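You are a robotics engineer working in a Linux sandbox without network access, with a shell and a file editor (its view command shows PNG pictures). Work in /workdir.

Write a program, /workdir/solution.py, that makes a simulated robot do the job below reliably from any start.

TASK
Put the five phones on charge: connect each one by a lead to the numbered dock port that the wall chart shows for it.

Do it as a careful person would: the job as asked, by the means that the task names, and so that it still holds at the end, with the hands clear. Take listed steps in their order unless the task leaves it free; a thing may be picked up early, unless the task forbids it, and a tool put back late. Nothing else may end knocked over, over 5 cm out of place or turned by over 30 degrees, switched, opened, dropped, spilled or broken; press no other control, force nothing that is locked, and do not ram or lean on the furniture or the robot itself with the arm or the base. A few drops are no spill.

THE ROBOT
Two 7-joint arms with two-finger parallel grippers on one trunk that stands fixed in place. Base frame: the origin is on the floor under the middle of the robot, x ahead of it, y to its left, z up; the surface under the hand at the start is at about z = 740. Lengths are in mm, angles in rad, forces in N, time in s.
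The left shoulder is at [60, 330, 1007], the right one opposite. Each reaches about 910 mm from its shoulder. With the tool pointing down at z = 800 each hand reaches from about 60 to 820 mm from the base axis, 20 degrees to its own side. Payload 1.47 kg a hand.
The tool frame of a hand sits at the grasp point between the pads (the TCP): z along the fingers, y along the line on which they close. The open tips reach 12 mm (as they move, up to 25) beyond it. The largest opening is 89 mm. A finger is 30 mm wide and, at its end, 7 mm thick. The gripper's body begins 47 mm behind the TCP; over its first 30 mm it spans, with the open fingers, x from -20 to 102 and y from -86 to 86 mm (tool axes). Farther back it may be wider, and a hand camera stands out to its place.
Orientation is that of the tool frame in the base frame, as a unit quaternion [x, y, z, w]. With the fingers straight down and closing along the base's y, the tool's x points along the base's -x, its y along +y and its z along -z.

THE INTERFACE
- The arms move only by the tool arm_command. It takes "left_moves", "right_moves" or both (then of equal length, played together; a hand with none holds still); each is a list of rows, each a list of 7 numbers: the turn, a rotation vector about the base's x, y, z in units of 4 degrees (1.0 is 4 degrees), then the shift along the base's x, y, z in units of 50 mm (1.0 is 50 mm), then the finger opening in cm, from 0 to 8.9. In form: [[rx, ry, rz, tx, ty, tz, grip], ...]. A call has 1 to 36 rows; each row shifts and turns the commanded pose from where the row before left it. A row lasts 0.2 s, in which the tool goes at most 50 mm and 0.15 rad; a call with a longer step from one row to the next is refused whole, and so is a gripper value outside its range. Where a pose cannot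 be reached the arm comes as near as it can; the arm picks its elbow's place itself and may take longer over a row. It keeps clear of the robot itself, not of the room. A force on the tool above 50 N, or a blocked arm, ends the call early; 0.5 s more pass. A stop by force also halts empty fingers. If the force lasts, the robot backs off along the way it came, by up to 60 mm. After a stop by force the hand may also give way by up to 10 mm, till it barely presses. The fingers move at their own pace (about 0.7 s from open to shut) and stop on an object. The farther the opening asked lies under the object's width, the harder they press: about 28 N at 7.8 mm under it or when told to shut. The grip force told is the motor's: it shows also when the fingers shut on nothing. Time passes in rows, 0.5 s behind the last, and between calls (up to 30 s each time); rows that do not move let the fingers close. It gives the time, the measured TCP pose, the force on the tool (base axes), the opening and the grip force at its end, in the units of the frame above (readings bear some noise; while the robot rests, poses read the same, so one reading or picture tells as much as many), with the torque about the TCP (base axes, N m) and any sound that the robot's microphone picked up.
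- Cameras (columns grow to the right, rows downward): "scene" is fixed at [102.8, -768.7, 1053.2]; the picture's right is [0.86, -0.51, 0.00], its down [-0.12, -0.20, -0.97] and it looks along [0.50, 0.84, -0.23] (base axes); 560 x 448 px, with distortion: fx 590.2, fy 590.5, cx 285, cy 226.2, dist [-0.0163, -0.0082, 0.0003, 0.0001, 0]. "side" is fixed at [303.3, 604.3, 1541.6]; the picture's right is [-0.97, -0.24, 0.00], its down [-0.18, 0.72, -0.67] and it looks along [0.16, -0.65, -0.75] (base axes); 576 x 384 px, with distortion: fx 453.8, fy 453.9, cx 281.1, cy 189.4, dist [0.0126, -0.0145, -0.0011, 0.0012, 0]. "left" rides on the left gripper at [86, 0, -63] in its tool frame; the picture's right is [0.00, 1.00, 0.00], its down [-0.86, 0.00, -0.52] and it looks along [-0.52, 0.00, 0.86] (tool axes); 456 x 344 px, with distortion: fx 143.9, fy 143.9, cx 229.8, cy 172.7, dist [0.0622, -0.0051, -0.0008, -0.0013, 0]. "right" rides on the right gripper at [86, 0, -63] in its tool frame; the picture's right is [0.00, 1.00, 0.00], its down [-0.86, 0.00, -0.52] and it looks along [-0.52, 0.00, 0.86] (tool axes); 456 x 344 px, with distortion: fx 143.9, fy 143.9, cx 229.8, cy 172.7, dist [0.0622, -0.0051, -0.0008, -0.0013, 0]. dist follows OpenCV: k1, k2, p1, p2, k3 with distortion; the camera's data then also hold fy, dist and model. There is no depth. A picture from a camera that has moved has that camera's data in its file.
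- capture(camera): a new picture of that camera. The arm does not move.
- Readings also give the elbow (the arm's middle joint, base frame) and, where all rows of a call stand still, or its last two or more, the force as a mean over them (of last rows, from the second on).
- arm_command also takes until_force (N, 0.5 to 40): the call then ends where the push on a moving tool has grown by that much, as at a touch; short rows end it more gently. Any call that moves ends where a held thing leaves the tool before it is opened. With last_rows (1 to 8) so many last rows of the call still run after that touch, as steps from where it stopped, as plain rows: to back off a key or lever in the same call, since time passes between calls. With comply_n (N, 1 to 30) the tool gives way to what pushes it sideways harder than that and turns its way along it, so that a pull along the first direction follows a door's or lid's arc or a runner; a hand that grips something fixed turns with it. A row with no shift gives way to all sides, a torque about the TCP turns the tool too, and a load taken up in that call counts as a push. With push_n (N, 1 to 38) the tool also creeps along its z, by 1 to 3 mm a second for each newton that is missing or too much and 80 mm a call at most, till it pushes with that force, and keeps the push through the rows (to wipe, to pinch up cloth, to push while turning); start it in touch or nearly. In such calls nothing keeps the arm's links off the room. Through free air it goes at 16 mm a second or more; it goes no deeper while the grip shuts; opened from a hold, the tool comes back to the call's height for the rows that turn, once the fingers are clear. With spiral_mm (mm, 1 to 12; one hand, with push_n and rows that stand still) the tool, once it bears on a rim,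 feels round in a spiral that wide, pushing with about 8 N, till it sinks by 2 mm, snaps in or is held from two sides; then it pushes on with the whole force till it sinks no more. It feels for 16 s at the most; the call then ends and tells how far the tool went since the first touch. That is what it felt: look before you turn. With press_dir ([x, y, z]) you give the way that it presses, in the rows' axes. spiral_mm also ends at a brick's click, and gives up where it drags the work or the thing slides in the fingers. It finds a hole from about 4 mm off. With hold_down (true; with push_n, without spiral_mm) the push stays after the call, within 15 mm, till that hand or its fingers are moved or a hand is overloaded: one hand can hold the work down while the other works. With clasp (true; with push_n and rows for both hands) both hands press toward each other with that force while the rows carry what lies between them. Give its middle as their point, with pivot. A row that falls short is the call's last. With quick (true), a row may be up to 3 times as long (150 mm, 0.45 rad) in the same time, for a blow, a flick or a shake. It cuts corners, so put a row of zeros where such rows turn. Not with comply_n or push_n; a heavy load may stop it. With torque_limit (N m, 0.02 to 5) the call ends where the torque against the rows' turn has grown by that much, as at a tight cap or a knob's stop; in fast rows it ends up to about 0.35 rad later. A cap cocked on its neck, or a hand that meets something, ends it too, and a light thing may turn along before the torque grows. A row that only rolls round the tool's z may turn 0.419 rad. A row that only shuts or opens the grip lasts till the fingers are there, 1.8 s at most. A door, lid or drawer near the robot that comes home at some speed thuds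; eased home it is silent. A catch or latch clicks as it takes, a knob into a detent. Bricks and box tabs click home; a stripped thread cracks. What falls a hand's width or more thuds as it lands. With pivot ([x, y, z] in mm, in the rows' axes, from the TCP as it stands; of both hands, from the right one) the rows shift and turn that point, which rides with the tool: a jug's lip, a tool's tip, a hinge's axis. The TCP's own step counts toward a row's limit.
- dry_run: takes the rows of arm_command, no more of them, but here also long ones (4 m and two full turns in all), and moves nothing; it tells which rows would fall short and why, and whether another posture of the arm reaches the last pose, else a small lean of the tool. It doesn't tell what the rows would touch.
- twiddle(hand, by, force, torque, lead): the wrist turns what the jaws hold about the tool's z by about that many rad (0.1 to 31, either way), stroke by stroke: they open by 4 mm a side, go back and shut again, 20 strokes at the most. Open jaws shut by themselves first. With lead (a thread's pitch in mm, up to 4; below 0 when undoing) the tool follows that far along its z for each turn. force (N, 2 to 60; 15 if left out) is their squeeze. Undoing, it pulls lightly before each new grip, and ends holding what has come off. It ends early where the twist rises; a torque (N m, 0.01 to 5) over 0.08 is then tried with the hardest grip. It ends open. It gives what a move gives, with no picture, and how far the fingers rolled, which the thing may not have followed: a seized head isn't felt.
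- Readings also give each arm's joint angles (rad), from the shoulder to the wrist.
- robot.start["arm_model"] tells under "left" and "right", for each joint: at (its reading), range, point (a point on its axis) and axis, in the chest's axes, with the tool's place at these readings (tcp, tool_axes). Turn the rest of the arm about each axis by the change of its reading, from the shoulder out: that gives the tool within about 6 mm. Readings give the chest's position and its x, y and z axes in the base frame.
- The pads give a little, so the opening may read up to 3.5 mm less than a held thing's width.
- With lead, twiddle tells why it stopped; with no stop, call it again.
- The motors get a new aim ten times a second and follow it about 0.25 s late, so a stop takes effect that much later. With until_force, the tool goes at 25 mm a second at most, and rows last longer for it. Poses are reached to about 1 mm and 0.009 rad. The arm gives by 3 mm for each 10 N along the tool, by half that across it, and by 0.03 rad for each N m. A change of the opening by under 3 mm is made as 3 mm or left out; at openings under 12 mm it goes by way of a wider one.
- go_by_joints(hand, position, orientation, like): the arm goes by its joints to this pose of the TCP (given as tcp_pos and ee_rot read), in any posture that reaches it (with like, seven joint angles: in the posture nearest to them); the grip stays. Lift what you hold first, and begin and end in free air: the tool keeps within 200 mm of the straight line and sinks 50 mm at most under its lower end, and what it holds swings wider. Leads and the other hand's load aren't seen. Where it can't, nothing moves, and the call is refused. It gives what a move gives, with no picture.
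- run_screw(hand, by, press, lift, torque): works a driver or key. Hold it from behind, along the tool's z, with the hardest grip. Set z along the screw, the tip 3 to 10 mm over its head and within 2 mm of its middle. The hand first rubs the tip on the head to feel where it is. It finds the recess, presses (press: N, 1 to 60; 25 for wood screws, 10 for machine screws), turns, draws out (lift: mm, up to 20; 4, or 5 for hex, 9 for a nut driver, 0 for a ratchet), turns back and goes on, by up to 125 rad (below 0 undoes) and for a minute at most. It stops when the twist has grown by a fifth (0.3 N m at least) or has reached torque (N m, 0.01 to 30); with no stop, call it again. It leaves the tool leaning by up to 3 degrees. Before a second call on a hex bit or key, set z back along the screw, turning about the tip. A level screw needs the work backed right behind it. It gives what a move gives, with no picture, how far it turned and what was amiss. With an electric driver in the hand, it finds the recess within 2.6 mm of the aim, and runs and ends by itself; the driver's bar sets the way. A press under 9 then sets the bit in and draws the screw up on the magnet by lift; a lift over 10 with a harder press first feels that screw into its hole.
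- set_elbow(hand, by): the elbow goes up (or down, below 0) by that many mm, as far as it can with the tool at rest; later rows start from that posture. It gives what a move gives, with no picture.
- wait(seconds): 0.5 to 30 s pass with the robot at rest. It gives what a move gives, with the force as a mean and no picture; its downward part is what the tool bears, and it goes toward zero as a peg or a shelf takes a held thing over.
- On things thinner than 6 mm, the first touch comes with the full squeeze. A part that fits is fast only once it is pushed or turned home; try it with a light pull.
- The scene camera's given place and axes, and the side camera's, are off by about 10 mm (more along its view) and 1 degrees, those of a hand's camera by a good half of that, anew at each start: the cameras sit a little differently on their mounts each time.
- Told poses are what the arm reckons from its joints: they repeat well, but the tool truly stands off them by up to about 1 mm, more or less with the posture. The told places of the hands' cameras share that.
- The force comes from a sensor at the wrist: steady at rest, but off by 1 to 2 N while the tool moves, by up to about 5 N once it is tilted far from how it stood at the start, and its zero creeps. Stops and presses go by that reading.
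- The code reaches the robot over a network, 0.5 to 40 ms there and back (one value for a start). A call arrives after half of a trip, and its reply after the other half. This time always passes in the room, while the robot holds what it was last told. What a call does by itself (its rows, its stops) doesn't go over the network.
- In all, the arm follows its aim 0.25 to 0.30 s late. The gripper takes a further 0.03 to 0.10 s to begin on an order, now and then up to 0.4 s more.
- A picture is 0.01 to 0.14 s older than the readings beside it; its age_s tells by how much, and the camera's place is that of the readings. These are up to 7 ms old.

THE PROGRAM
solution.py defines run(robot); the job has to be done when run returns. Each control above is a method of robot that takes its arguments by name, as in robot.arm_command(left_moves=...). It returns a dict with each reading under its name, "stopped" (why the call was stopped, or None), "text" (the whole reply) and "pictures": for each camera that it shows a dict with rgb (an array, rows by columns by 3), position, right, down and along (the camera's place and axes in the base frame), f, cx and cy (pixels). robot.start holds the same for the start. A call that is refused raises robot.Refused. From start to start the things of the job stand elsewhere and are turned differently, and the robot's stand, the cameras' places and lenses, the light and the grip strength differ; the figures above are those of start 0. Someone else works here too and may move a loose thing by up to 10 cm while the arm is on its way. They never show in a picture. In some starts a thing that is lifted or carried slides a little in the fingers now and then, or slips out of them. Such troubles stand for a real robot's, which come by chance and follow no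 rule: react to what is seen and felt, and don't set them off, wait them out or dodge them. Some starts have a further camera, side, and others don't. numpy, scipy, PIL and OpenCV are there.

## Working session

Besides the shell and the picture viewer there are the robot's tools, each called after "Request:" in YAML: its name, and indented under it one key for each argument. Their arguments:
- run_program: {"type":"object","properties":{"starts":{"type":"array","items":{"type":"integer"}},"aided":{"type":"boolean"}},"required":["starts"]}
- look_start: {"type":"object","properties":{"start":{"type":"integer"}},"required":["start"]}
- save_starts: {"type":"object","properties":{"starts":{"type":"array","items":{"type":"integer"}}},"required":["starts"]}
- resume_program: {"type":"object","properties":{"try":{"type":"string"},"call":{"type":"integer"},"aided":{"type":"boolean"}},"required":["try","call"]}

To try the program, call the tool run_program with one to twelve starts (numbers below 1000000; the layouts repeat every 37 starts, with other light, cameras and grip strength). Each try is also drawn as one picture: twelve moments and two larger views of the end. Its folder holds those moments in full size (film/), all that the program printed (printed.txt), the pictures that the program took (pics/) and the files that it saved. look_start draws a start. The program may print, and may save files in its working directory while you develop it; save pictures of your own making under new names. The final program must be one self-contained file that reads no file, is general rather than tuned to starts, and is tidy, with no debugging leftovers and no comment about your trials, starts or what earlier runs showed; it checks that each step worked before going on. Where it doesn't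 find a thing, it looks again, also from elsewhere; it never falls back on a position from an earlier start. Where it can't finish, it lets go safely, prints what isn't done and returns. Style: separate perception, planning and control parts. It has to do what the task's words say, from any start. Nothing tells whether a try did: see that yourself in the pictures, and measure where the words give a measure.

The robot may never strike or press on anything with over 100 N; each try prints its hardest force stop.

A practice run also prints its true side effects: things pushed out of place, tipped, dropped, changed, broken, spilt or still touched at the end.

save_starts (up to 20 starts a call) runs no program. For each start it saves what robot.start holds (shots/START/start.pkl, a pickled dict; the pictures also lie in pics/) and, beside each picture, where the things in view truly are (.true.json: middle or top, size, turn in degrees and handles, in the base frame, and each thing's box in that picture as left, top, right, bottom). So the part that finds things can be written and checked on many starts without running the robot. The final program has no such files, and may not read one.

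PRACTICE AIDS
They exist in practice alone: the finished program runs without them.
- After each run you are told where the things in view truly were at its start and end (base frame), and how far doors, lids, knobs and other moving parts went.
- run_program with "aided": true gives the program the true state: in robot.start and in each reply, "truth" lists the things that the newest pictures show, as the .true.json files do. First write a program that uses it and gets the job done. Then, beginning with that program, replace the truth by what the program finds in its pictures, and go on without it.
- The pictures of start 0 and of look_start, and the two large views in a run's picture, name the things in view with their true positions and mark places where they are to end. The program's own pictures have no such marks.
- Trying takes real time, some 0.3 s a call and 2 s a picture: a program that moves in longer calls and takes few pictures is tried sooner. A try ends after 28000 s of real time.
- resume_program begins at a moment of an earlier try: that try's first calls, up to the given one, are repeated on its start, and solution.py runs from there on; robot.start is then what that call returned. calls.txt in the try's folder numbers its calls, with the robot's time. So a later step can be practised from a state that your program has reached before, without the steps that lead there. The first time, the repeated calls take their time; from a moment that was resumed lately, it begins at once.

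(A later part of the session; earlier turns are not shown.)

```bash
cd /workdir && cat src/45_plugs.py
```

```text
# ======================================================================================
# Perception: plugs and cords on the table
# ======================================================================================

@dataclass
class Plug:
    """A loose plug. `fit` tells how well the picture bears it out, up to 1; `cord` holds points behind it."""
    lead: Lead
    kind: PlugKind
    centre: np.ndarray
    yaw: float
    on_edge: bool = False
    fit: float = 0.0
    support: float = 0.0
    cord: np.ndarray = None

    @property
    def width(self):
        return self.kind.height if self.on_edge else self.kind.width

    @property
    def height(self):
        return self.kind.width if self.on_edge else self.kind.height

    @property
    def pose(self):
        return level_pose(*self.centre[:2], 0, self.yaw)

    @property
    def line(self):
        """Points along the plug and on along its cord."""
        return np.r_[self.pose.outer([[self.kind.front, 0, 0]]), self.cord]

    def y_at(self, x):
        """Where the plug, or its cord on its way back from the dock, passes this x."""
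        xs, ys, _ = self.line.T
        return np.interp(-x, np.maximum.accumulate(-xs), ys)


def colour_gap(rgb, colour, shades):
    """How far each pixel is from the nearest shade of a colour."""
    colour = np.float32(colour)
    shade = np.clip(rgb @ colour / (colour @ colour), *shades)
    return np.linalg.norm(rgb - shade[..., None] * colour, axis=-1)


def disc(radius):
    return cv2.getStructuringElement(cv2.MORPH_ELLIPSE, (2 * round(radius) + 1,) * 2)


def without_specks(mask, least):
    parts, _ = ndimage.label(mask, np.ones((3, 3)))
    return mask & (np.bincount(parts.ravel())[parts] >= least)


def box_corners(low, high):
    return np.stack(np.meshgrid(*zip(low, high)), axis=-1).reshape(-1, 3)


class TableMap:
    """Images of a part of the table: rows run along x, columns along y."""

    def __init__(self, low, high, step, level):
        self.low, self.high, self.step, self.level = np.array(low, float), np.array(high, float), step, level
        self.grid = plane_grid([*low, level], [0, 1, 0], [1, 0, 0], (self.high - self.low)[::-1], step)

    def cell(self, points):
        return np.float32((points[..., 1::-1] - self.low[::-1]) / self.step)

    def sample(self, image, points, outside=0.0):
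        cells = self.cell(points)
        return cv2.remap(np.asarray(image, np.float32), cells[..., 0], cells[..., 1], cv2.INTER_LINEAR,
                         borderValue=outside)


class TablePatch(TableMap):
    """One view laid flat on the table.

    `colour` is relative to the bare table's. `evidence` holds, for each lead and for metal, a map
    that is near 1 on it, near -1 on bare table, and near 0 where something else is in the way.
    """

    def __init__(self, view, low, high, step, hidden=(), level=4.5):
        super().__init__(low, high, step, level)
        self.eye = view.camera.origin
        rgb = view.sample(self.grid)
        seen = view.shows(self.grid) & (self.grid[..., 0] < -2)
        for corners in hidden:
            cover = np.zeros(seen.shape, np.uint8)
            cv2.fillConvexPoly(cover, cv2.convexHull(np.int32(self.cell(self.cast(corners)))), 1)
            seen &= cover == 0
        self.colour = rgb / self._table_colour(rgb, seen)

        table = colour_gap(self.colour, (1, 1, 1), TABLE_SHADES)
        gaps = {lead: colour_gap(self.colour, lead.colour, lead.shades) for lead in LEADS}
        nearest = np.min(list(gaps.values()), axis=0)
        strange = (table > 0.08) | (nearest < table)
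        bulky = cv2.morphologyEx(np.uint8(strange & seen), cv2.MORPH_OPEN, disc(16 / step))
        self.known = seen & (cv2.dilate(bulky, disc(4 / step)) == 0)
        bluish = seen & (self.colour[..., 0] < 0.65 * self.colour[..., 1]) & (self.colour[..., 2] > 0.5)
        self.bottle = self.grid[cv2.erode(np.uint8(bluish), disc(2 / step)) > 0][::10]
        self.taken = without_specks(self.known & (nearest < table), 40 / step ** 2)
        gaps["metal"] = colour_gap(self.colour, METAL_COLOUR, METAL_SHADES)
        self.evidence = {}
        for name, gap in gaps.items():
            own = np.clip(1.5 * (table - gap) / (table + gap + 0.01), -1, 1)
            other = (nearest < 0.5 * table) & (gap > nearest + 0.05)
            self.evidence[name] = np.float32(np.where(self.known, np.where(other, -0.4, own), -0.1))

    def _table_colour(self, rgb, seen):
        """The colour that the bare table has in each place."""
        near = (seen & (np.linalg.norm(self.grid[..., :2] - self.eye[:2], axis=-1) < 150)
                & (np.abs(self.grid[..., 1] - PHONE_Y.mean()) < (BAYS + 1) * PITCH / 2) & (self.grid[..., 0] > -250))
        typical = np.median(rgb[near if near.any() else np.ones_like(seen)], axis=0)
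        bare = np.float32(seen & (colour_gap(rgb / typical, (1, 1, 1), (0.7, 1.25)) < 0.045))
        bare = cv2.erode(bare, disc(1.5 / self.step))
        size = (round(30 / self.step),) * 2
        weight = cv2.blur(cv2.blur(bare, size), size)[..., None]
        return (cv2.blur(cv2.blur(rgb * bare[..., None], size), size) + 0.01 * typical) / (weight + 0.01)

    def cast(self, points):
        """Where the camera sees points of the room against this patch."""
        ray = np.asarray(points, float) - self.eye
        return self.eye + ray * ((self.level - self.eye[2]) / ray[..., 2:])

    def slant(self, pose):
        """How obliquely the camera sees a place, along and across its heading."""
        return pose.inner(self.eye)[:2] / (self.eye[2] - self.level)

    def clutter(self, plug):
        """What else lies on the table, or above it, besides this plug and the traced part of its cord."""
        own = np.zeros(self.taken.shape, np.uint8)
        cv2.polylines(own, [np.int32(self.cell(plug.cord).round())], False, 1, round(7.5 / self.step))
        for _, start, end, half in plug_boxes(plug.kind, plug.on_edge, self.slant(plug.pose)):
            corners = plug.pose.outer(box_corners([start - 2.5, -half - 2.5, 0], [end + 2.5, half + 2.5, 0]))
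            cv2.fillConvexPoly(own, cv2.convexHull(np.int32(self.cell(corners).round())), 1)
        found = self.taken & (own == 0)
        for lead in set(LEADS) - {plug.lead}:
            alien = np.uint8((self.evidence[lead] > 0.6) & (self.evidence[plug.lead] < 0))
            parts, count = ndimage.label(cv2.morphologyEx(alien, cv2.MORPH_OPEN, disc(0.8 / self.step)))
            found |= (parts > 0) & (np.bincount(parts[own == 0], minlength=count + 1)[parts] > 40 / self.step ** 2)
        return found


class Mosaic(TableMap):
    """Patches joined into one map, with each place taken from the patch that sees it most steeply."""

    def __init__(self, patches):
        super().__init__(np.min([patch.low for patch in patches], axis=0),
                         np.max([patch.high for patch in patches], axis=0), patches[0].step, 0.0)
        best = np.argmin([np.linalg.norm(self.grid - patch.eye, axis=-1) - 1000 * patch.sample(patch.known, self.grid)
                          for patch in patches], axis=0)
        self.colour = np.choose(best[..., None], [patch.sample(patch.colour, self.grid) for patch in patches])
        self.known = np.choose(best, [patch.sample(patch.known, self.grid) for patch in patches]) > 0.5


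def plug_boxes(kind, on_edge, slant):
    """The plug's outline as boxes (is metal, from, to, half width), seen at a slant (along, across)."""
    width, height = (kind.height, kind.width) if on_edge else (kind.width, kind.height)
    tip_width, tip_height = (kind.tip_height, kind.tip_width) if on_edge else (kind.tip_width, kind.tip_height)
    along, across = np.abs(slant) / 2
    rear, front = kind.rear - along * height, kind.front + along * height
    relief = min(kind.rear - RELIEF_LENGTH, rear - 1)
    return [(False, rear, front, width / 2 + across * height),
            (False, relief, rear, RELIEF_WIDTH / 2),
            (False, relief - 9, relief, CORD_WIDTH / 2),
            (True, front, max(kind.tip + along * tip_height, front + 1), tip_width / 2 + across * tip_height)]


def fit_plug(patch, lead, shapes, centre, yaws, reach, step):
    """For each shape (kind, on edge), the place within reach of `centre` that the patch best bears out."""
    count, margin = round(reach / step), round(36 / step)
    side = (2 * (count + margin) + 1) * step
    best = {}
    for yaw in yaws:
        frame = level_pose(*centre[:2], 0, yaw)
        grid = frame.outer(plane_grid([(step - side) / 2] * 2 + [0], [0, 1, 0], [1, 0, 0], (side, side), step))
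        sums = [cv2.integral(patch.sample(patch.evidence[name], grid, -0.1)) for name in (lead, "metal")]
        for kind, on_edge in shapes:
            support, area = 0.0, 0.0
            for metal, start, end, half in plug_boxes(kind, on_edge, patch.slant(frame)):
                first, last = (margin + round(place / step + 0.5) for place in (start, end))
                right, left = margin - round(half / step - 0.5), margin + round(half / step - 0.5) + 1
                corners = [sums[metal][row:row + 2 * count + 1, column:column + 2 * count + 1]
                           for row in (first, last) for column in (right, left)]
                weight = step ** 2 * (0.6 if metal else 1.0)
                support = support + weight * (corners[0] - corners[1] - corners[2] + corners[3])
                area += weight * (last - first) * (left - right)
            row, column = np.unravel_index(support.argmax(), support.shape)
            found = float(support[row, column])
            if (kind, on_edge) not in best or found > best[kind, on_edge].support:
                place = frame.outer([(row - count) * step, (column - count) * step, 0])
                best[kind, on_edge] = Plug(lead, kind, place, float(wrap(yaw)), on_edge, found / area, found)
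    return list(best.values())


def plug_spots(patch, lead):
    """Places where the lead's colour is thicker than a cord, the best first."""
    size = round(8 / patch.step) | 1
    thick = cv2.blur(cv2.blur(patch.evidence[lead], (size, size)), (size, size))
    spots = []
    while len(spots) < 5 and thick.max() > 0.1:
        spots.append(patch.grid[np.unravel_index(thick.argmax(), thick.shape)])
        thick[np.linalg.norm(patch.grid - spots[-1], axis=-1) < 18] = -1
    return spots


def find_plugs(patch, lead, shapes):
    """The best fit of each shape, at each place that may hold a plug of this lead."""
    found = []
    for spot in plug_spots(patch, lead):
        rough = max(fit_plug(patch, lead, shapes, spot, np.arange(0, 360, 10), 10, 1.0), key=lambda plug: plug.support)
        found += fit_plug(patch, lead, shapes, rough.centre, rough.yaw + np.arange(-10, 11, 2), 5, 0.5)
    return found


def joined_plug_corners(kind, socket):
    """The corners of the room that a plug takes up in its socket."""
    back = kind.travel - kind.tip + kind.rear - RELIEF_LENGTH
    half = np.array([0, kind.width / 2 + 3, kind.height / 2 + 2])
    return box_corners(socket - half + [back, 0, 0], socket + half)


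def locate_ends(patches, lead, expected, doubted=()):
    """The likeliest places of a lead's loose plugs, by kind. A plug that doesn't show is left out.

    `expected` maps each kind to the plug as last known, or to None. Places in `doubted` count less.
    """
    options = {kind: [(0.0, None, None)] for kind in expected}
    for patch in patches if expected else ():
        for plug in find_plugs(patch, lead, [(kind, False) for kind in expected]):
            before = expected[plug.kind]
            moved = 0.0 if before is None else np.linalg.norm(plug.centre - before.centre)
            doubts = sum(np.linalg.norm(plug.centre - place) < 12 for place in doubted)
            value = plug.support * np.interp(moved, [10, 60], [1, 0.7]) * 0.5 ** doubts
            if plug.fit > 0.22 and doubts < 3 and -TABLE_DEPTH < plug.centre[0] < -16:
                options[plug.kind].append((value / (1 + (patch.slant(plug.pose) ** 2).sum()), plug, patch))

    def worth(choice):
        plugs = [plug for _, plug, _ in choice if plug is not None]
        apart = np.linalg.norm(plugs[0].centre - plugs[1].centre) if len(plugs) == 2 else 50.0
        return sum(value for value, _, _ in choice) * np.interp(apart, [9, 10, 250, CORD_LENGTH], [0, 1, 1, 0.7])

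    return {plug.kind: with_cord(patch, plug)
            for _, plug, patch in max(product(*options.values()), key=worth) if plug is not None}


def measure_joint(view, lead, kind, seated_place):
    """How far a plug stands out of its socket, or None if it isn't there."""
    patch = TablePatch(view, seated_place[:2] - [110, 90], seated_place[:2] + [30, 90], 0.5, level=seated_place[2])
    plug, = fit_plug(patch, lead, [(kind, False)], seated_place - [6, 0, 0], np.arange(-6, 7, 2), 10, 0.25)
    out, aside = seated_place[:2] - plug.centre[:2]
    print("JOINT", lead.name, kind.name, round(out, 1), round(aside, 1), round(plug.fit, 2))
    return float(out) if plug.fit > 0.2 and abs(aside) < 4 and out < kind.travel + 2 else None


def measure_plug(patch, rough):
    """A plug that is roughly known, measured in a close view; it may turn out to lie on its edge."""
    kind = rough.kind
    shapes = [(kind, False)] + [(kind, True)] * (kind.width != kind.height)
    fits = fit_plug(patch, rough.lead, shapes, rough.centre, rough.yaw + np.arange(-5, 5.1, 1), 4, 0.25)
    return with_cord(patch, max(fits, key=lambda fit: fit.support))


def cord_likeness(colour, lead):
    """From -1 to 1: how much a colour, relative to the table's, is that of a lead's cord blurred into it."""
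    full = np.array(lead.colour) - 1
    share = (colour - 1) @ full / (full @ full)
    off = np.linalg.norm(colour - 1 - share[..., None] * full, axis=-1) / np.linalg.norm(full)
    return np.clip(5 * (share - 1.2 * off) - 0.6, -1, 1)


def with_cord(table, plug, length=150.0, step=4.0):
    """The plug with points along its cord, from the relief on as far as it is seen on a map of the table."""
    likeness = np.float32(np.where(table.known, cord_likeness(table.colour, plug.lead), -0.1))
    likeness = cv2.GaussianBlur(likeness, (0, 0), 0.7 / table.step)
    paths = plug.pose.outer([[[plug.kind.rear - RELIEF_LENGTH, 0, 0]]])
    yaws, scores = np.array([plug.yaw + 180.0]), np.zeros(1)
    bends = np.arange(-18.0, 18.1, 4.5)
    for _ in range(round(length / step)):
        yaws = (yaws[:, None] + bends).ravel()
        paths = np.repeat(paths, len(bends), axis=0)
        ends = paths[:, -1:] + step * np.c_[np.cos(np.radians(yaws)), np.sin(np.radians(yaws)), 0 * yaws][:, None]
        scores = (scores[:, None] - (bends / 22) ** 2).ravel() + table.sample(likeness, ends)[:, 0]
        order = np.argsort(-scores)
        _, distinct = np.unique(np.c_[ends[:, 0, :2], yaws / 6][order].round(), axis=0, return_index=True)
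        best = order[np.sort(distinct)[:150]]
        paths, yaws, scores = np.concatenate([paths, ends], axis=1)[best], yaws[best], scores[best]
    seen = np.cumsum(table.sample(likeness, paths[:1])[0] - 0.05)
    return replace(plug, cord=paths[0, :int(seen.argmax()) + 1])


def evenly(line, step):
    """Points at even steps along a line through these points."""
    lengths = np.r_[0, np.cumsum(np.linalg.norm(np.diff(line, axis=0), axis=1))]
    return np.transpose([np.interp(np.arange(0, lengths[-1], step), lengths, column) for column in line.T])


def lies_on(mosaic, one, other):
    """Above 0 if one plug's half of its lead crosses over the other's, below 0 if under it, else 0.

    Where two cords cross, the upper one keeps its colour.
    """
    lines = [evenly(plug.line, 0.5) for plug in (one, other)]
    meeting = np.linalg.norm(lines[0][:, None] - lines[1], axis=-1) < 1.5
    if not meeting.any():
        return 0.0
    colours = [mosaic.sample(mosaic.colour, line[None])[0] for line in lines]
    usual = [np.median(colour, axis=0) for colour in colours]
    contrast = (usual[0] - usual[1]) / np.sum((usual[0] - usual[1]) ** 2)
    parts, count = ndimage.label(meeting)
    verdict = 0.0
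    for rows, columns in ndimage.find_objects(parts):
        verdict += ((colours[0][rows] - usual[1]) @ contrast).min() - ((usual[0] - colours[1][columns]) @ contrast).min()
    return verdict


def leads_above(patches, plugs):
    """For each lead, the leads that lie on top of it."""
    mosaic = Mosaic(patches)
    plugs = [with_cord(mosaic, plug, 0.55 * CORD_LENGTH) for plug in plugs]
    above = {lead: set() for lead in LEADS}
    for first, second in combinations(LEADS, 2):
        verdict = sum(lies_on(mosaic, one, other) for one, other in product(plugs, plugs)
                      if one.lead is first and other.lead is second)
        if abs(verdict) > 0.3:
            above[second if verdict > 0 else first].add(first if verdict > 0 else second)
    return above
```

```bash
cd /workdir && cat src/50_plan.py && cat src/60_control.py
```

```text
# ======================================================================================
# Planning
# ======================================================================================

FINGER_GAP = 3.2            # between each open finger and the plug
CROWDED = 15.0              # mm^2 of other things in the fingers' way
WAITING_X = -72.0           # how far before the dock a plug is laid down
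DRAWN_BACK_X = -125.0       # and how far if another plug needs the port before it
LANE_REACH = 38.0           # how far to either side of its socket a cord gets in the fingers' way
LONG_SPAN = 200.0           # a cord between sockets this far apart runs over the waiting plugs
MOST_TURN = 100.0
PATIENCE = 2                # setbacks after which other plugs get their turn


@dataclass(eq=False)
class Task:
    """One plug, the socket that it has to go into, and the lane (its y) where it waits till then."""
    lead: Lead
    kind: PlugKind
    socket: np.ndarray
    socket_name: str
    lane: float
    plug: Plug = None
    joined: bool = False
    shifts: int = 0
    setbacks: int = 0

    @property
    def seated_place(self):
        """Where the plug's middle is when it is home."""
        return self.socket + [self.kind.travel - self.kind.tip, 0, 0]

    @property
    def lost(self):
        return not self.joined and self.plug is None

    def __str__(self):
        return f"{self.lead.name} lead's {self.kind.name} plug into {self.socket_name}"


def plan_tasks(bays, port_of, plugs):
    """Give each phone the nearest lead that fits its socket, and make a task of each plug."""
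    cost = np.zeros((BAYS, BAYS))
    for (row, lead), (column, bay) in product(enumerate(LEADS), enumerate(bays)):
        ys = [plug.centre[1] for plug in plugs if plug.lead is lead]
        cost[row, column] = (1e6 * abs(bay.socket_width - lead.phone_plug.tip_width)
                             + ((np.mean(ys) - PHONE_Y[column]) ** 2 if ys else 0.0))
    tasks = []
    for lead, bay in zip(LEADS, linear_sum_assignment(cost)[1]):
        phone = np.array([PHONE_FACE_X, PHONE_Y[bay], PHONE_SOCKET_Z])
        port = np.array([0.0, PORT_Y[port_of[bay]], PORT_Z])
        tasks += [Task(lead, lead.phone_plug, phone, f"phone {bay + 1} from the left", phone[1]),
                  Task(lead, WIDE, port, f"port {port_of[bay] + 1}", phone[1] + PITCH / 2)]
    return tasks


@dataclass
class Hold:
    """A place to shut the fingers: on a plug, or on its cord.

    With a run-in, the fingers come down that far ahead of it and push other cords away as they slide there.
    """
    pose: Pose          # on the table under the TCP, with x towards the plug's tip
    width: float
    on_plug: bool = True
    run_in: float = 0.0
    crowding: float = 0.0       # how much of other things lies where the fingers come down (mm^2)

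    @property
    def clean(self):
        return self.on_plug and self.crowding < CROWDED

    @property
    def opening(self):
        return max(self.width + 2 * FINGER_GAP, 13.0)

    @property
    def entry(self):
        return replace(self, pose=self.pose @ level_pose(self.run_in, 0, 0, 0), run_in=0.0)

    def hand(self, flip=0.0, roll=0.0):
        """The hand there, with the finger ends on the table. A flip of 180 has it facing back."""
        return self.pose @ Pose(FINGER_LENGTH * UP, hand_axes(flip, 0, roll))

    def footprint(self):
        """Points of the table that have to be clear for the fingers to take nothing else."""
        half = np.array([FINGER_WIDTH / 2 + 2, self.opening / 2 + FINGER_THICKNESS + 1])
        return self.pose.outer(plane_grid([*-half, 0], [0, 1, 0], [1, 0, 0], 2 * half[::-1] + 1, 1.0))

    def straddles(self, cord):
        """Whether the fingers stay off this cord."""
        along, across, _ = np.abs(self.pose.inner(cord)).T
        return bool((across[along < FINGER_WIDTH / 2 + 2] < self.opening / 2 - CORD_WIDTH).all())


def plug_hold(plug):
    return Hold(plug.pose @ level_pose(plug.kind.grip, 0, 0, 0), plug.width)


def cord_holds(cord):
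    """Holds along a traced cord, from the plug outwards."""
    holds = []
    for middle in range(4, len(cord) - 3):
        chord = cord[middle - 3] - cord[middle + 3]
        place = cord[middle - 3:middle + 4].mean(axis=0)
        holds.append(Hold(level_pose(*place[:2], 0, np.degrees(np.arctan2(chord[1], chord[0]))), CORD_WIDTH, False))
    return holds


def hits_fixture(hold, tasks):
    """Whether the fingers, on their way down, would meet the dock or a plug in its socket."""
    y = np.arange(-280.0, 320.0, 4.0)
    solid = [np.c_[0 * y, y, 0 * y + PHONE_SOCKET_Z + 7]]
    for task in tasks:
        if task.joined:
            x = np.arange(-48.0, 0.0, 3.0)
            half = np.where(x > -28, task.kind.width, RELIEF_WIDTH) / 2
            solid += [task.socket + np.c_[x, side * half, 0 * x + task.kind.height / 2] for side in (1, -1)]
    along, across, height = np.abs(hold.pose.inner(np.concatenate(solid))).T
    outline = hold.opening / 2 + np.interp(height, *FINGER_PROFILE)
    return bool(((along < FINGER_WIDTH / 2 + 2) & (across < outline + 1)).any())


def hits_bottle(hand, bottle):
    """Whether the camera, behind a low hand, would come too near these points of the spray bottle."""
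    camera = hand.outer([CAMERA_IN_HAND[0], 0, 0])
    return bool((np.linalg.norm(bottle[:, :2] - camera[:2], axis=1) < 42).any())


def choose_hold(patch, task, tasks):
    """The best hold on the plug, or else a free one on its cord, or None."""
    cord = trace_cord(patch, task.plug)
    clutter = patch.clutter(task.plug, cord) | ~patch.known
    holds = [replace(plug_hold(task.plug), run_in=run_in) for run_in in np.arange(-54.0, 55.0, 6.0)]
    holds = [replace(hold, crowding=float(patch.sample(clutter, hold.entry.footprint(), outside=1.0).sum()))
             for hold in holds + cord_holds(cord)
             if (hold.run_in >= 0 or hold.entry.straddles(cord))
             and not hits_fixture(hold, tasks) and not hits_fixture(hold.entry, tasks)]

    def cost(hold):
        if not hold.on_plug:
            return 25 + hold.crowding + np.linalg.norm(hold.pose.origin - task.plug.centre) / 10
        if hold.clean and not hold.run_in:
            return 0.0
        return abs(hold.run_in) / 8 + hold.crowding / 2 + (0 if hold.clean else 40)

    safe = [hold for hold in holds if hold.on_plug or hold.crowding < CROWDED]
    return min(safe if task.setbacks <= PATIENCE else holds, key=cost, default=None)


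def mouth_pose(task, grip_height):
    """The hand with the plug's tip just at its socket; it took the plug at a TCP height."""
    kind = task.kind
    return Pose(task.socket + [kind.grip - kind.tip, 0, grip_height - kind.height / 2], hand_axes())


def ready_to_connect(task, hold):
    """Whether the plug can go from this hold into its socket, without being laid down better first."""
    return (hold.clean and (not hold.run_in or task.shifts > 0)
            and not task.plug.on_edge and abs(task.plug.yaw) < MOST_TURN)


def carry_height(start, end, tasks):
    """How high to lift a plug between two poses, to clear loose plugs and the cords of joined ones."""
    low, high = sorted((start.origin[1], end.origin[1]))
    return max([18.0] + [task.socket[2] + 12 for task in tasks if task.joined and low + 20 < task.socket[1] < high - 20])


def would_hook(patch, plug, goal, tasks):
    """Whether lifting the plug to the goal would take it over a loose lead that lies on its cord."""
    loose = {task.lead for task in tasks if not (task.joined or partner(task, tasks).joined)}
    return bool(patch.leads_on(np.array([plug.centre, goal.centre]), plug, trace_cord(patch, plug)) & plug.under & loose)


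def partner(task, tasks):
    return next(other for other in tasks if other.lead is task.lead and other is not task)


def laid_at(plug, y, x=WAITING_X):
    """The plug lying in the lane at y, turned towards the dock as far as a wrist can at one go."""
    return replace(plug, centre=np.array([x, y, 0.0]), yaw=plug.yaw - np.clip(plug.yaw, -MOST_TURN, MOST_TURN))


def carried(plug, hand_before, hand_after):
    """The plug after a hand has moved it."""
    pose = hand_after @ hand_before.inverse() @ plug.pose
    yaw = float(np.degrees(np.arctan2(pose.axes[1, 0], pose.axes[0, 0])))
    return replace(plug, centre=pose.origin * [1, 1, 0], yaw=yaw, on_edge=False)


def free_place(patch, plug, wish, dragged):
    """The place nearest to the wished one where the fingers will find the plug free.

    A plug that is dragged doesn't get over other cords, so its own has to lie clear of them there.
    """
    clutter = patch.clutter(plug, trace_cord(patch, plug))
    room = cv2.distanceTransform(np.uint8(~clutter), cv2.DIST_L2, 5) * patch.step
    others = without_specks(clutter & (patch.evidence[plug.lead] < 0), 40 / patch.step ** 2)
    trail = plane_grid([-95, -9, 0], [0, 1, 0], [1, 0, 0], (20, 80), 2.0)

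    def cost(place):
        clear = patch.sample(room, plug_hold(place).footprint()[::3, ::3], outside=10.0)
        crossed = patch.sample(others, place.pose.outer(trail)).mean() if dragged else 0.0
        return (np.linalg.norm((place.centre - wish.centre) * [0.6, 1, 0]) / 10 + 80 * crossed
                + np.interp(clear.min(), [0, 10], [7, 0]) + 15 * np.interp(clear, [0, 6], [1, 0]).mean())

    xs = np.arange(max(wish.centre[0] - 60, DRAWN_BACK_X - 40), wish.centre[0] + 11, 10)
    return min((replace(wish, centre=np.array([x, wish.centre[1] + dy, 0.0]))
                for x, dy in product(xs, range(-48, 49, 4))), key=cost)


def others_between(task, one_y, other_y, tasks):
    """The tasks, besides this one, whose loose plugs lie between two places along the dock."""
    low, high = sorted((one_y, other_y))
    return [other for other in tasks
            if other is not task and other.plug is not None and low < other.plug.centre[1] < high]


def span(task, tasks):
    """From where to where along the dock the lead will run."""
    return sorted((task.socket[1], partner(task, tasks).socket[1]))


def runs_over_plugs(task, tasks):
    """Whether this is the wide plug of a lead that has to stretch across loose plugs of others."""
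    low, high = span(task, tasks)
    return task.kind is WIDE and high - low > LONG_SPAN and bool(others_between(task, low, high, tasks))


def blockers(task, tasks):
    """The tasks whose loose plugs lie close behind this one's socket, where its cord would bury them."""
    y = task.socket[1]
    return [other for other in others_between(task, y - LANE_REACH, y + LANE_REACH, tasks)
            if other.plug.centre[0] > (WAITING_X + DRAWN_BACK_X) / 2]


def waiting_place(task, tasks, due=None):
    """The plug lying in its lane, drawn back if another plug gets that lane's port first."""
    taken = any(abs(other.socket[1] - task.lane) < LANE_REACH for other in tasks if other.joined or other is due)
    return laid_at(task.plug, task.lane, DRAWN_BACK_X if taken or runs_over_plugs(task, tasks) else WAITING_X)


def next_to_spread(tasks):
    """Of the plugs that lie outside their lanes, the one to move next, or None.

    None should overtake a plug that has to go further, and a lead that lies on top goes first.
    """
    def passed(task):
        return others_between(task, task.plug.centre[1],
                              task.lane + np.copysign(30, task.lane - task.plug.centre[1]), tasks)

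    def overtaken(task):
        return [other for other in passed(task) if (other.lane - task.lane) * (task.lane - task.plug.centre[1]) > 0]

    def hindrance(task):
        return (bool(overtaken(task)), task.setbacks, bool(task.plug.under),
                len(others_between(task, task.lane - 30, task.lane + 30, tasks)), -task.lane)

    def astray(task):
        off = (task.plug.centre - waiting_place(task, tasks).centre) * [0.25, 1, 0]
        return np.linalg.norm(off) > PITCH / 2 - LANE_REACH

    return min((task for task in tasks if task.plug is not None and task.shifts + task.setbacks <= PATIENCE + 1
                and astray(task) and partner(task, tasks) not in overtaken(task)), key=hindrance, default=None)


def next_step(tasks):
    """The next task, and the place to lay its plug at (None if it is to go into its socket).

    The wide plugs go in from right to left, each straight from its lane: one that is laid down
    beyond its own cord won't lie flat. The phones that a lead runs past get their plugs before.
    """
    def trouble(task):
        return max(end.setbacks for end in (task, partner(task, tasks)) if not end.joined) // (PATIENCE + 1)

    def rank(task):
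        return trouble(task), task.kind is not WIDE, runs_over_plugs(task, tasks), task.lane

    def step_towards(due):
        low, high = span(due, tasks)
        for task in loose:
            if due.kind is WIDE and task.kind is not WIDE and low <= task.lane <= high and trouble(task) <= trouble(due):
                return step_towards(task)
        for task in sorted(blockers(due, tasks), key=rank):
            if task.kind is due.kind and rank(task)[:3] <= rank(due)[:3] and not blockers(task, tasks):
                return step_towards(task)
            if max(task.shifts, task.setbacks) <= PATIENCE:
                return task, waiting_place(task, tasks, due)
        return due, None

    loose = sorted((task for task in tasks if task.plug is not None), key=rank)
    return step_towards(loose[0]) if loose else (None, None)

# ======================================================================================
# Control
# ======================================================================================

class Arm:
    """One arm, with its camera. Poses and forces are given in `frame`.

    Rows are relative to the commanded pose, so that pose is tracked as `aim`.
    """

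    MAX_ROWS = 36
    MAX_TURN = 0.12

    def __init__(self, robot, side):
        self.robot, self.side = robot, side
        self.sign = 1 if side == "left" else -1
        self.kinematics = Kinematics(robot.start, side)
        self.reply = robot.start
        self.frame, self.mount = level_pose(0, 0, TABLE_HEIGHT, 0), np.zeros(6)
        self.aim = self.pose
        self.opening = min(self.width, 89.0)
        self.parked = False
        self.heard_pop = False

    def work_in(self, frame):
        self.aim, self.frame = frame.inverse() @ self.frame @ self.aim, frame

    def _call(self, control, **arguments):
        self.reply = control(**arguments)
        self.heard_pop |= self.heard("pop")

    def _read(self, name):
        return self.reply[f"{self.side}_{name}"]

    @property
    def pose_in_base(self):
        return Pose(self._read("tcp_pos"), Rotation.from_quat(self._read("ee_rot")).as_matrix())

    @property
    def pose(self):
        return self.frame.inverse() @ self.pose_in_base

    @property
    def width(self):
        return float(self._read("width"))

    @property
    def force(self):
        return self.reply.get(f"{self.side}_mean force", self._read("contact_force")) @ self.frame.axes

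    def heard(self, sound):
        return sound in str(self.reply.get("heard", ""))

    def room(self, poses):
        """How far the joints stay from their limits along the poses (rad); below 0 if out of reach."""
        found = [self.kinematics.posture(self.frame @ pose) for pose in poses]
        if None in found or any(np.abs(one[0] - two[0]).max() > 2.8 for one, two in zip(found, found[1:])):
            return -1.0
        return min(room for _, room in found)

    def _rows(self, poses, step):
        rows, last = [], self.aim
        for pose in poses:
            shift = self.frame.axes @ (pose.origin - last.origin)
            spin = self.frame.axes @ Rotation.from_matrix(pose.axes @ last.axes.T).as_rotvec()
            count = int(max(1, np.ceil(np.linalg.norm(shift) / step),
                            np.ceil(np.linalg.norm(spin) / self.MAX_TURN)))
            row = np.r_[np.degrees(spin) / 4 / count, shift / 50 / count, self.opening / 10]
            rows += [row.tolist()] * count
            last = pose
        return rows

    def move(self, *poses, step=35.0, opening=None, rest=0, pressing=False, mend=True, **options):
        """Go straight through the poses; tells whether the last one was reached without a stop."""
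        if opening is not None:
            self.opening = float(np.clip(opening, 0, 89))
        rows = self._rows(poses, step) + [[0.0] * 6 + [self.opening / 10]] * rest
        for first in range(0, len(rows), self.MAX_ROWS):
            self._call(self.robot.arm_command, **{f"{self.side}_moves": rows[first:first + self.MAX_ROWS]}, **options)
            if self.reply["stopped"] or "out of reach" in self.reply["text"]:
                self.aim = self.pose
                return False
        if poses:
            self.aim = poses[-1]
        if not pressing:
            goal, error = self.aim, self.pose.origin - self.aim.origin
            if np.linalg.norm(error) > 4.0:
                self.aim = self.pose
                return mend and self.move(goal, step=step, rest=rest, mend=False, **options)
            self.aim = goal.shifted(0.25 * error)
        return True

    def shift(self, by, **options):
        return self.move(self.aim.shifted(by), **options)

    def rise_to(self, height, **options):
        return self.aim.origin[2] >= height - 2 or self.move(self.aim.at_height(height), **options)

    def set_opening(self, opening, **options):
        self.move(opening=opening, rest=2, **options)

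    def travel(self, pose):
        """Go through free air by the joints, into an easy posture; tells whether it got there."""
        goal = self.frame @ pose
        found = self.kinematics.posture(goal)
        if found is None:
            return False
        try:
            self._call(self.robot.go_by_joints, hand=self.side, position=goal.origin.tolist(),
                       orientation=Rotation.from_matrix(goal.axes).as_quat().tolist(), like=found[0].tolist())
        except self.robot.Refused:
            return self.move(pose)
        arrived = not self.reply["stopped"] and np.linalg.norm(self.pose.origin - pose.origin) < 4.0
        self.aim = pose if arrived else self.pose
        return arrived

    def look(self):
        picture = self.robot.capture(camera=self.side)["pictures"][self.side]
        return View(picture, self.pose_in_base, self.width, self.frame, self.mount)


class Arms:
    """Both arms. One works over the table at a time, while the other waits at its side."""

    CLEAR_HEIGHT = 100.0        # of the TCP: the fingers pass over the dock and its cords
    TRAVEL_HEIGHT = 200.0

    def __init__(self, robot):
        self.left, self.right = Arm(robot, "left"), Arm(robot, "right")

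    def __iter__(self):
        return iter((self.left, self.right))

    @property
    def busy(self):
        return self.right if self.left.parked else self.left

    def best_for(self, *poses):
        """The arm that goes through the poses most easily, or None."""
        rooms = {arm: arm.room(poses) for arm in self}
        middle = np.mean([pose.origin[1] for pose in poses])
        arm = max(rooms, key=lambda arm: min(rooms[arm], 0.3) + arm.sign * middle / 2000)
        return arm if rooms[arm] > 0.03 else None

    def park(self, arm):
        if not arm.parked:
            arm.rise_to(self.TRAVEL_HEIGHT)
            rest = Pose([330, 500 * arm.sign, TABLE_HEIGHT + 280], hand_axes(30 * arm.sign))
            arm.parked = arm.travel(arm.frame.inverse() @ rest)

    def bring(self, arm, pose, opening=None):
        """Take an empty hand to a pose over the table; tells whether it got there."""
        self.park(self.right if arm is self.left else self.left)
        if not arm.parked:
            arm.rise_to(self.CLEAR_HEIGHT)
            if arm.move(pose, opening=opening, rest=1):
                return True
            arm.rise_to(self.TRAVEL_HEIGHT)
        arm.parked = False
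        return (arm.travel(pose.at_height(max(pose.origin[2], self.TRAVEL_HEIGHT)))
                and arm.move(pose, opening=opening, rest=1))


def touch_down(arm, height, force):
    """Lower the hand till it touches something; returns the height of the finger ends there."""
    arm.move(arm.aim.at_height(height + 6), step=5, until_force=force + 2)
    if not arm.reply["stopped"]:
        arm.move(arm.aim.at_height(height - 4), step=1.2, until_force=force)
    return arm.pose.origin[2] - FINGER_LENGTH


def ease(arm, axes):
    """Let go of the push and the side loads, so that the hand merely holds what it grips."""
    arm.move(Pose(arm.pose.origin, axes), step=4, rest=2, pressing=True)


def push_home(arm, mouth, kind, depth=-3.0):
    """Push the held plug in, from `depth` on. At `mouth` its tip just meets the socket.

    The hand gives way to side loads. Returns "home", or else "rim" or "jammed" with the hand drawn back.
    """
    start = mouth.shifted([depth, 0, 0])
    arm.move(start, step=5, rest=2)
    zero, felt, touch = arm.force, np.zeros(3), np.inf
    for stroke in (4,) + (3,) * 13:
        arm.shift([stroke, 0.35 * felt[1], 0.22 * felt[2]], step=1.5, rest=2, pressing=True)
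        felt, depth = arm.force - zero, arm.pose.origin[0] - mouth.origin[0]
        if arm.heard("snap"):
            ease(arm, mouth.axes)
            return "home"
        touch = min(touch, depth) if -felt[0] > 2.5 else touch
        at_rim = depth - touch < 1.6 and depth < kind.travel - 2
        if -felt[0] > (19 if at_rim else 38) or depth > kind.travel + 5 or arm.width < kind.width - 4:
            break
    ease(arm, mouth.axes)
    arm.move(Pose([start.origin[0], *arm.aim.origin[1:]], start.axes), step=2, until_force=12)
    return "rim" if at_rim else "jammed"


def let_go(arm):
    """Open the fingers just enough and draw them back, without lifting a cord that clings to them."""
    arm.set_opening(max(arm.width + 2 * FINGER_GAP, 13.0) if arm.opening == 0 else arm.opening)
    back = -arm.aim.axes[:, 2]
    clear = arm.aim.shifted(back * (Arms.CLEAR_HEIGHT + 5 - arm.aim.origin[2]) / back[2] - [3, 0, 0])
    for wider in (0, 6, 6):
        if arm.move(clear, step=5, until_force=5, opening=arm.opening + wider):
            return


def lay_down(arm, hand, lift):
    """Bring what the hand holds low over the table to a new pose, and let go. Returns where that was."""
    above = max(arm.aim.origin[2], FINGER_LENGTH + lift)
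    arm.move(arm.aim.at_height(above), hand.at_height(above), step=6, until_force=7)
    touch_down(arm, FINGER_LENGTH, 2.5)
    reached = arm.pose
    let_go(arm)
    return reached
```

```bash
cd /workdir && cat src/70_job.py && cat dev/dbg.py dev/wrap.py dev/surv.py
```

```text
# ======================================================================================
# The job
# ======================================================================================

class GiveUp(Exception):
    """The job can't be carried on."""


class Job:
    DOCK_LOOKS = ((420, 60, 190), (340, 0, 230), (500, 160, 210), (460, -60, 170))
    LABEL_LOOKS = ((-110, 70, 135, 0, 30), (-45, 170, 95, 0, 22), (-55, 20, 90, 30, 22),
                   (-55, 110, 90, -30, 22), (-70, 90, 120, 0, 0))
    CHART_LOOKS = ((70, 20, 345, 55), (30, 60, 330, 60), (80, 90, 380, 50))
    SURVEY_ROWS = ((-40, (215, 75, -65, -205)), (-130, (290, 150, 10, -130, -260)), (15, (285, 145, 5, -135, -250)))
    AIMS = ((0, 0), (0, 1.4), (1.4, 0.7), (-1.4, 0.7), (0, 2.8), (0, -1.4), (2.8, 0), (-2.8, 0))
    MOST_STEPS = 28

    def __init__(self, robot):
        self.arms = Arms(robot)
        self.tasks = []
        self.doubted = []
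        self.bottle = np.zeros((0, 3))

    # ---- getting to know the bench

    def find_dock(self):
        arm = self.arms.left
        for x, y, z in self.DOCK_LOOKS:
            self.arms.bring(arm, Pose([x, y, z], hand_axes(0, 35)), opening=24)
            dock, _ = search_dock(arm.look(), level_pose(x + 130, 0, 0, 0), (150, 240), np.arange(-12, 13, 3), 3.0)
            for _ in range(3):
                self.arms.bring(arm, dock @ Pose([-125, 0, 165], hand_axes(0, 35)))
                before, (dock, contrast) = dock, search_dock(arm.look(), dock, (40, 130), np.arange(-4, 5), 2.0)
                print("dock", dock.origin, contrast)
                if contrast > 0.3 and np.linalg.norm(dock.origin - before.origin) < 50:
                    return arm.frame @ dock
        raise GiveUp("the dock wasn't found")

    def calibrate_arm(self, arm):
        """Tie the arm and its camera to the dock. Returns the views of the labels."""
        for spread in (0, 25, -25):
            views = []
            for x, y, z, yaw, tilt in self.LABEL_LOOKS + ((-95, 100, 85, 0, -25),):
                pose = Pose([x - abs(spread) / 2, arm.sign * y + spread, z], hand_axes(arm.sign * yaw, tilt))
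                arm.move(pose, rest=1) if views else self.arms.bring(arm, pose, opening=24)
                views.append(arm.look())
            frame, mount, misfit = calibrate(views[:-1], views[-1], arm.frame)
            print("cal", frame.origin, mount, misfit)
            if misfit < 0.45:
                arm.work_in(frame)
                arm.mount = mount
                return [view.place(frame, mount) for view in views[:-1]]
        raise GiveUp(f"the {arm.side} camera couldn't be tied to the dock")

    def read_assignment(self, label_views):
        """The bays, and for each phone the bay of its port."""
        arm = self.arms.right
        for x, y, z, tilt in self.CHART_LOOKS:
            self.arms.bring(arm, Pose([x, -y, z], hand_axes(0, tilt)))
            bays, columns = read_bays(label_views), read_chart(arm.look())
            port_of = bays and columns and match_chart(bays, columns)
            print("chart", port_of, bays and [(round(b.hue), round(b.socket_width, 1)) for b in bays])
            if port_of:
                return bays, port_of
        raise GiveUp("the chart couldn't be matched to the dock")

    def lay_flat(self, view, low, high, step):
        hidden = [joined_plug_corners(task.kind, task.socket) for task in self.tasks if task.joined]
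        patch = TablePatch(view, low, high, step, hidden)
        self.bottle = np.r_[self.bottle, patch.bottle]
        return patch

    def in_passing(self, things, y_of):
        """Things along the dock, in the order that takes the fewest changes of arm."""
        busy = self.arms.busy
        return sorted(things, key=lambda thing: (y_of(thing) * busy.sign < 0, abs(y_of(thing) - busy.aim.origin[1])))

    def survey(self, x, ys):
        """Look the table over from above a row of places along the dock."""
        patches = []
        for y in self.in_passing(ys, float):
            arm = self.arms.left if y > 0 else self.arms.right
            if self.arms.bring(arm, Pose([x, y, 135], hand_axes(0, -15))):
                patches.append(self.lay_flat(arm.look(), (-280, y - 150), (0, y + 150), 0.8))
        return patches

    def locate(self, patches, lead):
        """The lead's loose plugs by kind, as far as the patches show them."""
        loose = {task.kind: task.plug for task in self.tasks if task.lead is lead and not task.joined}
        others = [task.plug.centre for task in self.tasks if task.lead is not lead and task.plug is not None]
        return locate_ends(patches, lead, loose, self.doubted + others)

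    def update_plugs(self, patches):
        for lead in LEADS:
            found = self.locate(patches, lead)
            for task in self.tasks:
                if task.lead is lead:
                    task.plug = found.get(task.kind)

    def search(self):
        """Find the loose plugs anew, and look from further places while any is missing."""
        patches = []
        for row in self.SURVEY_ROWS:
            patches += self.survey(*row)
            self.update_plugs(patches)
            if not any(task.lost for task in self.tasks):
                return

    def prepare(self):
        dock = self.find_dock()
        label_views = []
        for arm in self.arms:
            arm.work_in(dock)
            label_views += self.calibrate_arm(arm)
            dock = arm.frame
        bays, port_of = self.read_assignment(label_views)
        patches = self.survey(*self.SURVEY_ROWS[0])
        plugs = [plug for lead in LEADS
                 for plug in locate_ends(patches, lead, {WIDE: None, lead.phone_plug: None}).values()]
        self.tasks = plan_tasks(bays, port_of, plugs)
        self.update_plugs(patches)
        if any(task.lost for task in self.tasks):
            self.search()

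    # ---- handling one plug

    def inspect(self, task):
        """Look straight down at the plug and measure it anew. Returns the patch, or None."""
        for _ in range(3):
            expected, other = task.plug, partner(task, self.tasks)
            yaw = float(np.clip(wrap(2 * expected.yaw) / 2, -40, 40))
            over = Pose(expected.centre + 45 * heading(yaw) + 105 * UP, hand_axes(yaw, -12))
            arm = self.arms.best_for(over, mouth_pose(task, FINGER_LENGTH)) or self.arms.best_for(over)
            if arm is None or not self.arms.bring(arm, over, opening=plug_hold(expected).opening):
                return None
            patch = self.lay_flat(arm.look(), expected.centre[:2] - 130, expected.centre[:2] + 130, 0.5)
            found = self.locate([patch], task.lead)
            if task.kind not in found:
                return None
            task.plug = measure_plug(patch, found[task.kind])
            if other.kind in found and found[other.kind].fit > 0.45:
                other.plug = found[other.kind]
            if np.linalg.norm(task.plug.centre - expected.centre) < 30:
                return patch
        return None

    def grip(self, arm, hold, flip=0.0):
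        """Shut the fingers at a hold. Returns how far above the table they came to rest."""
        if not self.arms.bring(arm, hold.entry.hand(flip).at_height(Arms.CLEAR_HEIGHT), opening=hold.opening):
            return np.inf
        rest = touch_down(arm, FINGER_LENGTH, 3.0)
        if rest < 8.0:
            arm.shift(0.7 * UP)
            if hold.run_in:
                arm.move(hold.hand(flip).at_height(arm.aim.origin[2]), step=3, until_force=6)
            arm.set_opening(0)
        return rest

    def insert(self, arm, task):
        """Carry the held plug to its socket and push it home. Tells whether it went in."""
        mouth = mouth_pose(task, arm.pose.origin[2])
        near = mouth.shifted([-14, 0, 0])
        if not arm.move(arm.aim.at_height(88), mouth.shifted([-30, 0, 0]).at_height(88), near,
                        step=5, rest=1, until_force=12):
            return False
        DEV("pre", arm, task)
        for dy, dz in self.AIMS:
            if arm.width < task.kind.width - 4:
                return False
            outcome = push_home(arm, mouth.shifted([0, dy, dz]), task.kind)
            if outcome != "rim":
                break
        print("SEATED" if outcome == "home" else "PUSH " + outcome, task, (dy, dz), arm.pose.origin - mouth.origin)
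        if outcome != "home":
            arm.move(near, step=5)
        return outcome == "home"

    def connect(self, arm, task, hold, fallback):
        """Take the plug and put it into its socket, or else lay it at a place. Tells whether it went in."""
        rest = self.grip(arm, hold)
        print("GRIP", task, "rest", round(rest, 1), "width", arm.width, "crowding", round(hold.crowding), "run", hold.run_in)
        taken = arm.pose
        if rest < 2.2 and abs(arm.width - task.kind.width) < 1.8:
            task.joined = self.insert(arm, task)
        if task.joined or arm.opening > 0 or arm.width < 2:
            let_go(arm)
        else:
            hand = plug_hold(fallback).hand()
            task.plug = carried(task.plug, taken, lay_down(arm, hand, carry_height(arm.aim, hand, self.tasks)))
        if task.joined:
            task.plug, self.doubted = None, []
        return task.joined

    def relay(self, task, hold, place, slide):
        """Move the plug to another place on the table. Tells whether it was lifted there, and alone.

        One that slides pushes the cords in its way along, and so doesn't get wound round them.
        """
        goal = replace(hold, pose=place.pose @ task.plug.pose.inverse() @ hold.pose)
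        roll = (40.0 if task.shifts % 2 else -40.0) if task.plug.on_edge and hold.clean else 0.0
        for flip in (0.0, 180.0):
            hands = hold.entry.hand(flip), hold.hand(flip), goal.hand(flip, roll)
            arm = self.arms.best_for(*hands)
            if arm is None or any(hits_bottle(hand, self.bottle) for hand in hands):
                continue
            rest = self.grip(arm, hold, flip)
            print("RELAY", "to", place.centre, "" if hold.on_plug else f"CORD {hold.pose.origin}", "FLIP" * int(flip > 0), "SLIDE" * slide,
                  "rest", round(rest, 1), "width", arm.width, "crowding", round(hold.crowding), "run", hold.run_in)
            if arm.opening > 0 or arm.width < 1:
                let_go(arm)
                return False
            lifted = hold.on_plug and abs(arm.width - hold.width) < 1.8 and not slide
            lift = carry_height(arm.aim, hands[2], self.tasks) if lifted else 0.0
            task.plug = carried(task.plug, arm.pose, lay_down(arm, hands[2], lift))
            task.shifts += lifted
            return lifted
        return False

    def take_step(self, task, place):
        """Connect the plug, or lay it at a place. Tells whether all went as planned."""
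        expected = task.plug
        patch = self.inspect(task)
        DEV("inspect", self.arms.left, task, patch)
        if patch is None:
            self.doubted.append(expected.centre)
            return False
        plug, hold = task.plug, choose_hold(patch, task, self.tasks)
        if hold is None:
            return False
        x, y, _ = (place or waiting_place(task, self.tasks)).centre
        if not hold.clean:
            x, y = max(min(plug.centre[0] - 15, x), DRAWN_BACK_X), plug.centre[1] + np.clip(y - plug.centre[1], -40, 40)
        goal = free_place(patch, plug, laid_at(plug, y, x), dragged=not hold.clean)
        if place is None and ready_to_connect(task, hold) and not hits_bottle(hold.entry.hand(), self.bottle):
            arm = self.arms.best_for(hold.hand(), mouth_pose(task, FINGER_LENGTH))
            if arm is not None:
                return self.connect(arm, task, hold, goal)
        return self.relay(task, hold, goal, would_hook(patch, replace(plug, under=plug.under | expected.under), goal, self.tasks))

    def attempt(self, task, place):
        """Take a step, and look the table over if it didn't go as planned. Tells whether it did."""
        DEV("state", self)
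        print("TASK", task, place and place.centre)
        done = self.take_step(task, place)
        if not done:
            task.setbacks += 1
            self.search()
        return done

    def spread_out(self):
        """Lay each plug in its own lane while all leads are still flat on the table."""
        unchecked = False
        while (task := next_to_spread(self.tasks)) is not None or unchecked:
            if task is None:
                self.search()
            unchecked = task is not None and self.attempt(task, waiting_place(task, self.tasks))
        for task in self.tasks:
            task.shifts = task.setbacks = 0

    # ---- checking the work

    def look_at_joint(self, task):
        """How far the plug is seen to stand out of its socket, or None if it doesn't show there."""
        for x, aside in ((55, 0), (40, 30), (40, -30)):
            over = Pose([x, task.socket[1] + aside, 110], hand_axes(0, -12))
            arm = self.arms.best_for(over)
            if arm is not None and self.arms.bring(arm, over):
                out = measure_joint(arm.look(), task.lead, task.kind, task.seated_place)
                if out is not None:
                    return out
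        return None

    def press_in(self, task, out):
        """Feel for a plug that stands out of its socket and push it in. Tells whether it was there."""
        hand = mouth_pose(task, FINGER_LENGTH + 1.5).shifted([task.kind.travel - out, 0, 0])
        arm = self.arms.best_for(hand)
        if arm is None or not self.arms.bring(arm, hand.at_height(105), opening=task.kind.width + 2 * FINGER_GAP):
            return False
        if arm.move(hand, step=4, until_force=4):
            arm.set_opening(0)
        there = abs(arm.width - task.kind.width) < 1.8
        print("PRESS", task, out, arm.width)
        if there:
            arm.shift([out + 14, 0, 0], step=0.8, until_force=26, pressing=True)
            ease(arm, hand.axes)
        let_go(arm)
        return there

    def check_joints(self):
        """Tells whether every plug that went in is still home. Those that have left are sought anew."""
        for arm in self.arms:
            arm.heard_pop = False
        sound = True
        for task in self.in_passing([task for task in self.tasks if task.joined], lambda task: task.socket[1]):
            out = self.look_at_joint(task)
            if out is None or out > 0.75 * task.kind.travel:
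                sound = False
                task.joined = self.press_in(task, out or 0.0) or out is not None
        if any(task.lost for task in self.tasks):
            self.search()
        return sound

    def connect_all(self):
        rounds = 0
        for _ in range(self.MOST_STEPS):
            if any(arm.heard_pop for arm in self.arms):
                self.check_joints()
            task, place = next_step(self.tasks)
            if task is not None:
                self.attempt(task, place)
            elif rounds == 3 or self.check_joints() and all(task.joined for task in self.tasks):
                return
            else:
                rounds += 1


def DEV(*a):
    pass


def run(robot):
    job = Job(robot)
    try:
        job.prepare()
        job.spread_out()
        job.connect_all()
    except GiveUp as reason:
        print(f"Stopped: {reason}.")
    for arm in job.arms:
        job.arms.park(arm)
    for task in job.tasks:
        if not task.joined:
            print(f"Not done: {task}.")

np.set_printoptions(suppress=True, linewidth=200, precision=1)
def _true(arm, task):
    t = arm.robot.truth.get(f'{task.kind.name} {task.lead.name} plug')
    return t and (arm.frame.inner(t['centre']), float(wrap(t['yaw'] + 90)), t['tilt'], t['foot_top_z'])
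def DEV(what, *a):
    if what == 'state':
        job = a[0]; arm = job.arms.left; out = []
        for t in job.tasks:
            tr = _true(arm, t); n = t.lead.name[:2] + t.kind.name[0].upper()
            if t.joined: continue
            if t.plug is None: out.append(f'{n} ?{tr and tr[0]}'); continue
            bad = tr and (np.linalg.norm(tr[0][:2] - t.plug.centre[:2]) > 5 or abs(wrap(tr[1] - t.plug.yaw)) > 12)
            out.append(f'{n} {t.plug.centre[0]:.0f},{t.plug.centre[1]:.0f},{t.plug.yaw:.0f}' + ''.join('<' + l.name[:2] for l in t.plug.under) + (f' WRONG{tr[:2]}' if bad else ''))
        print('STATE', ' | '.join(out))
    elif what == 'after':
        job = a[0]; arm = job.arms.left if job.arms.right.parked else job.arms.right; arm.robot.tag = what; arm.look(); arm.robot.tag = ''
    elif what == 'inspect':
        arm, t, patch = a; tr = _true(arm, t); p = t.plug
        print('INSPECT', patch is not None, p.centre[:2], round(p.yaw), 'EDGE' * p.on_edge, round(p.fit, 2), 'err', *((p.pose.inner(tr[0])[:2], round(wrap(tr[1] - p.yaw)), tr[3]) if tr else ()))
    elif what in ('pre',):
        arm, t = a; arm.robot.tag = what; arm.look(); arm.robot.tag = ''; tr = _true(arm, t)
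        if tr: print('HELD', what, arm.pose.inner(tr[0]), tr[1:])


# ---- development recorder
import sys as _sys, pickle as _pickle, traceback as _tb, time as _time
class _Rec:
    def __init__(s, robot):
        s.r = robot; s.start = robot.start; s.Refused = robot.Refused; s.n = 0; s.calls = 0; s.last = robot.start; s.tag = ''; s.truth = {}
        for t in robot.start.get('truth') or []: s.truth[t['name']] = t
    def __getattr__(s, name):
        f = getattr(s.r, name)
        def call(**k):
            try: r = f(**k)
            except s.Refused as e:
                print('   REFUSED', name, str(e)[:300]); raise
            s.calls += 1
            for t in r.get('truth') or []: s.truth[t['name']] = t
            if name == 'capture':
                s.n += 1; c = k['camera']
                tag = s.tag or _sys._getframe(2).f_code.co_name
                _pickle.dump(dict(pic=r['pictures'][c], truth=r.get('truth'), state={a: b for a, b in s.last.items() if a not in ('pictures', 'text', 'truth')}, cam=c, tag=tag), open(f'shot_{s.n:03d}_{c}_{tag}.pkl', 'wb'))
                print(f'   #{s.calls} shot {s.n} {c} {tag}')
            elif name == 'dry_run': print('   dry', r['text'][:200])
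            else:
                s.last = r; h = k.get('hand') or ('left' if 'left_moves' in k else 'right')
                R = Rotation.from_quat(r[h + '_ee_rot']).as_matrix() @ np.diag([-1., 1, -1])
                ex = [l for l in r['text'].split('\n') if l and not l.startswith(('left_', 'right_', 'chest', 'time_s', 'right joints', 'left joints', 'stops so far'))]
                ex = ['TOUCH' if 'changed by as much' in l else l for l in ex]
                print(f"   #{s.calls} {name[:3]} {h[0]} t{r['time_s']:.0f}", r[h + '_tcp_pos'], Rotation.from_matrix(R).as_euler('ZYX', degrees=True).round(1).tolist(), 'F', r.get(h + '_mean force', r[h + '_contact_force']), 'w', r[h + '_width'], 'q', np.round(r[h + '_joint angles'], 1).tolist() if name != 'arm_command' else round(r[h + '_joint angles'][6], 1), ' | '.join(ex)[:160])
            return r
        return call
_run = globals().get('run')
def run(robot):
    _sys.stdout = open('log.txt', 'w', buffering=1); t0 = _time.time()
    try: (globals().get('dev_run') or _run)(_Rec(robot))
    except Exception: _tb.print_exc(file=_sys.stdout)
    print('REAL', round(_time.time() - t0), 'cpu', round(_time.process_time()))

def dev_run(robot):
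    job=Job(robot); job.prepare(); job.survey(-160,(215,75,-65,-205))
```

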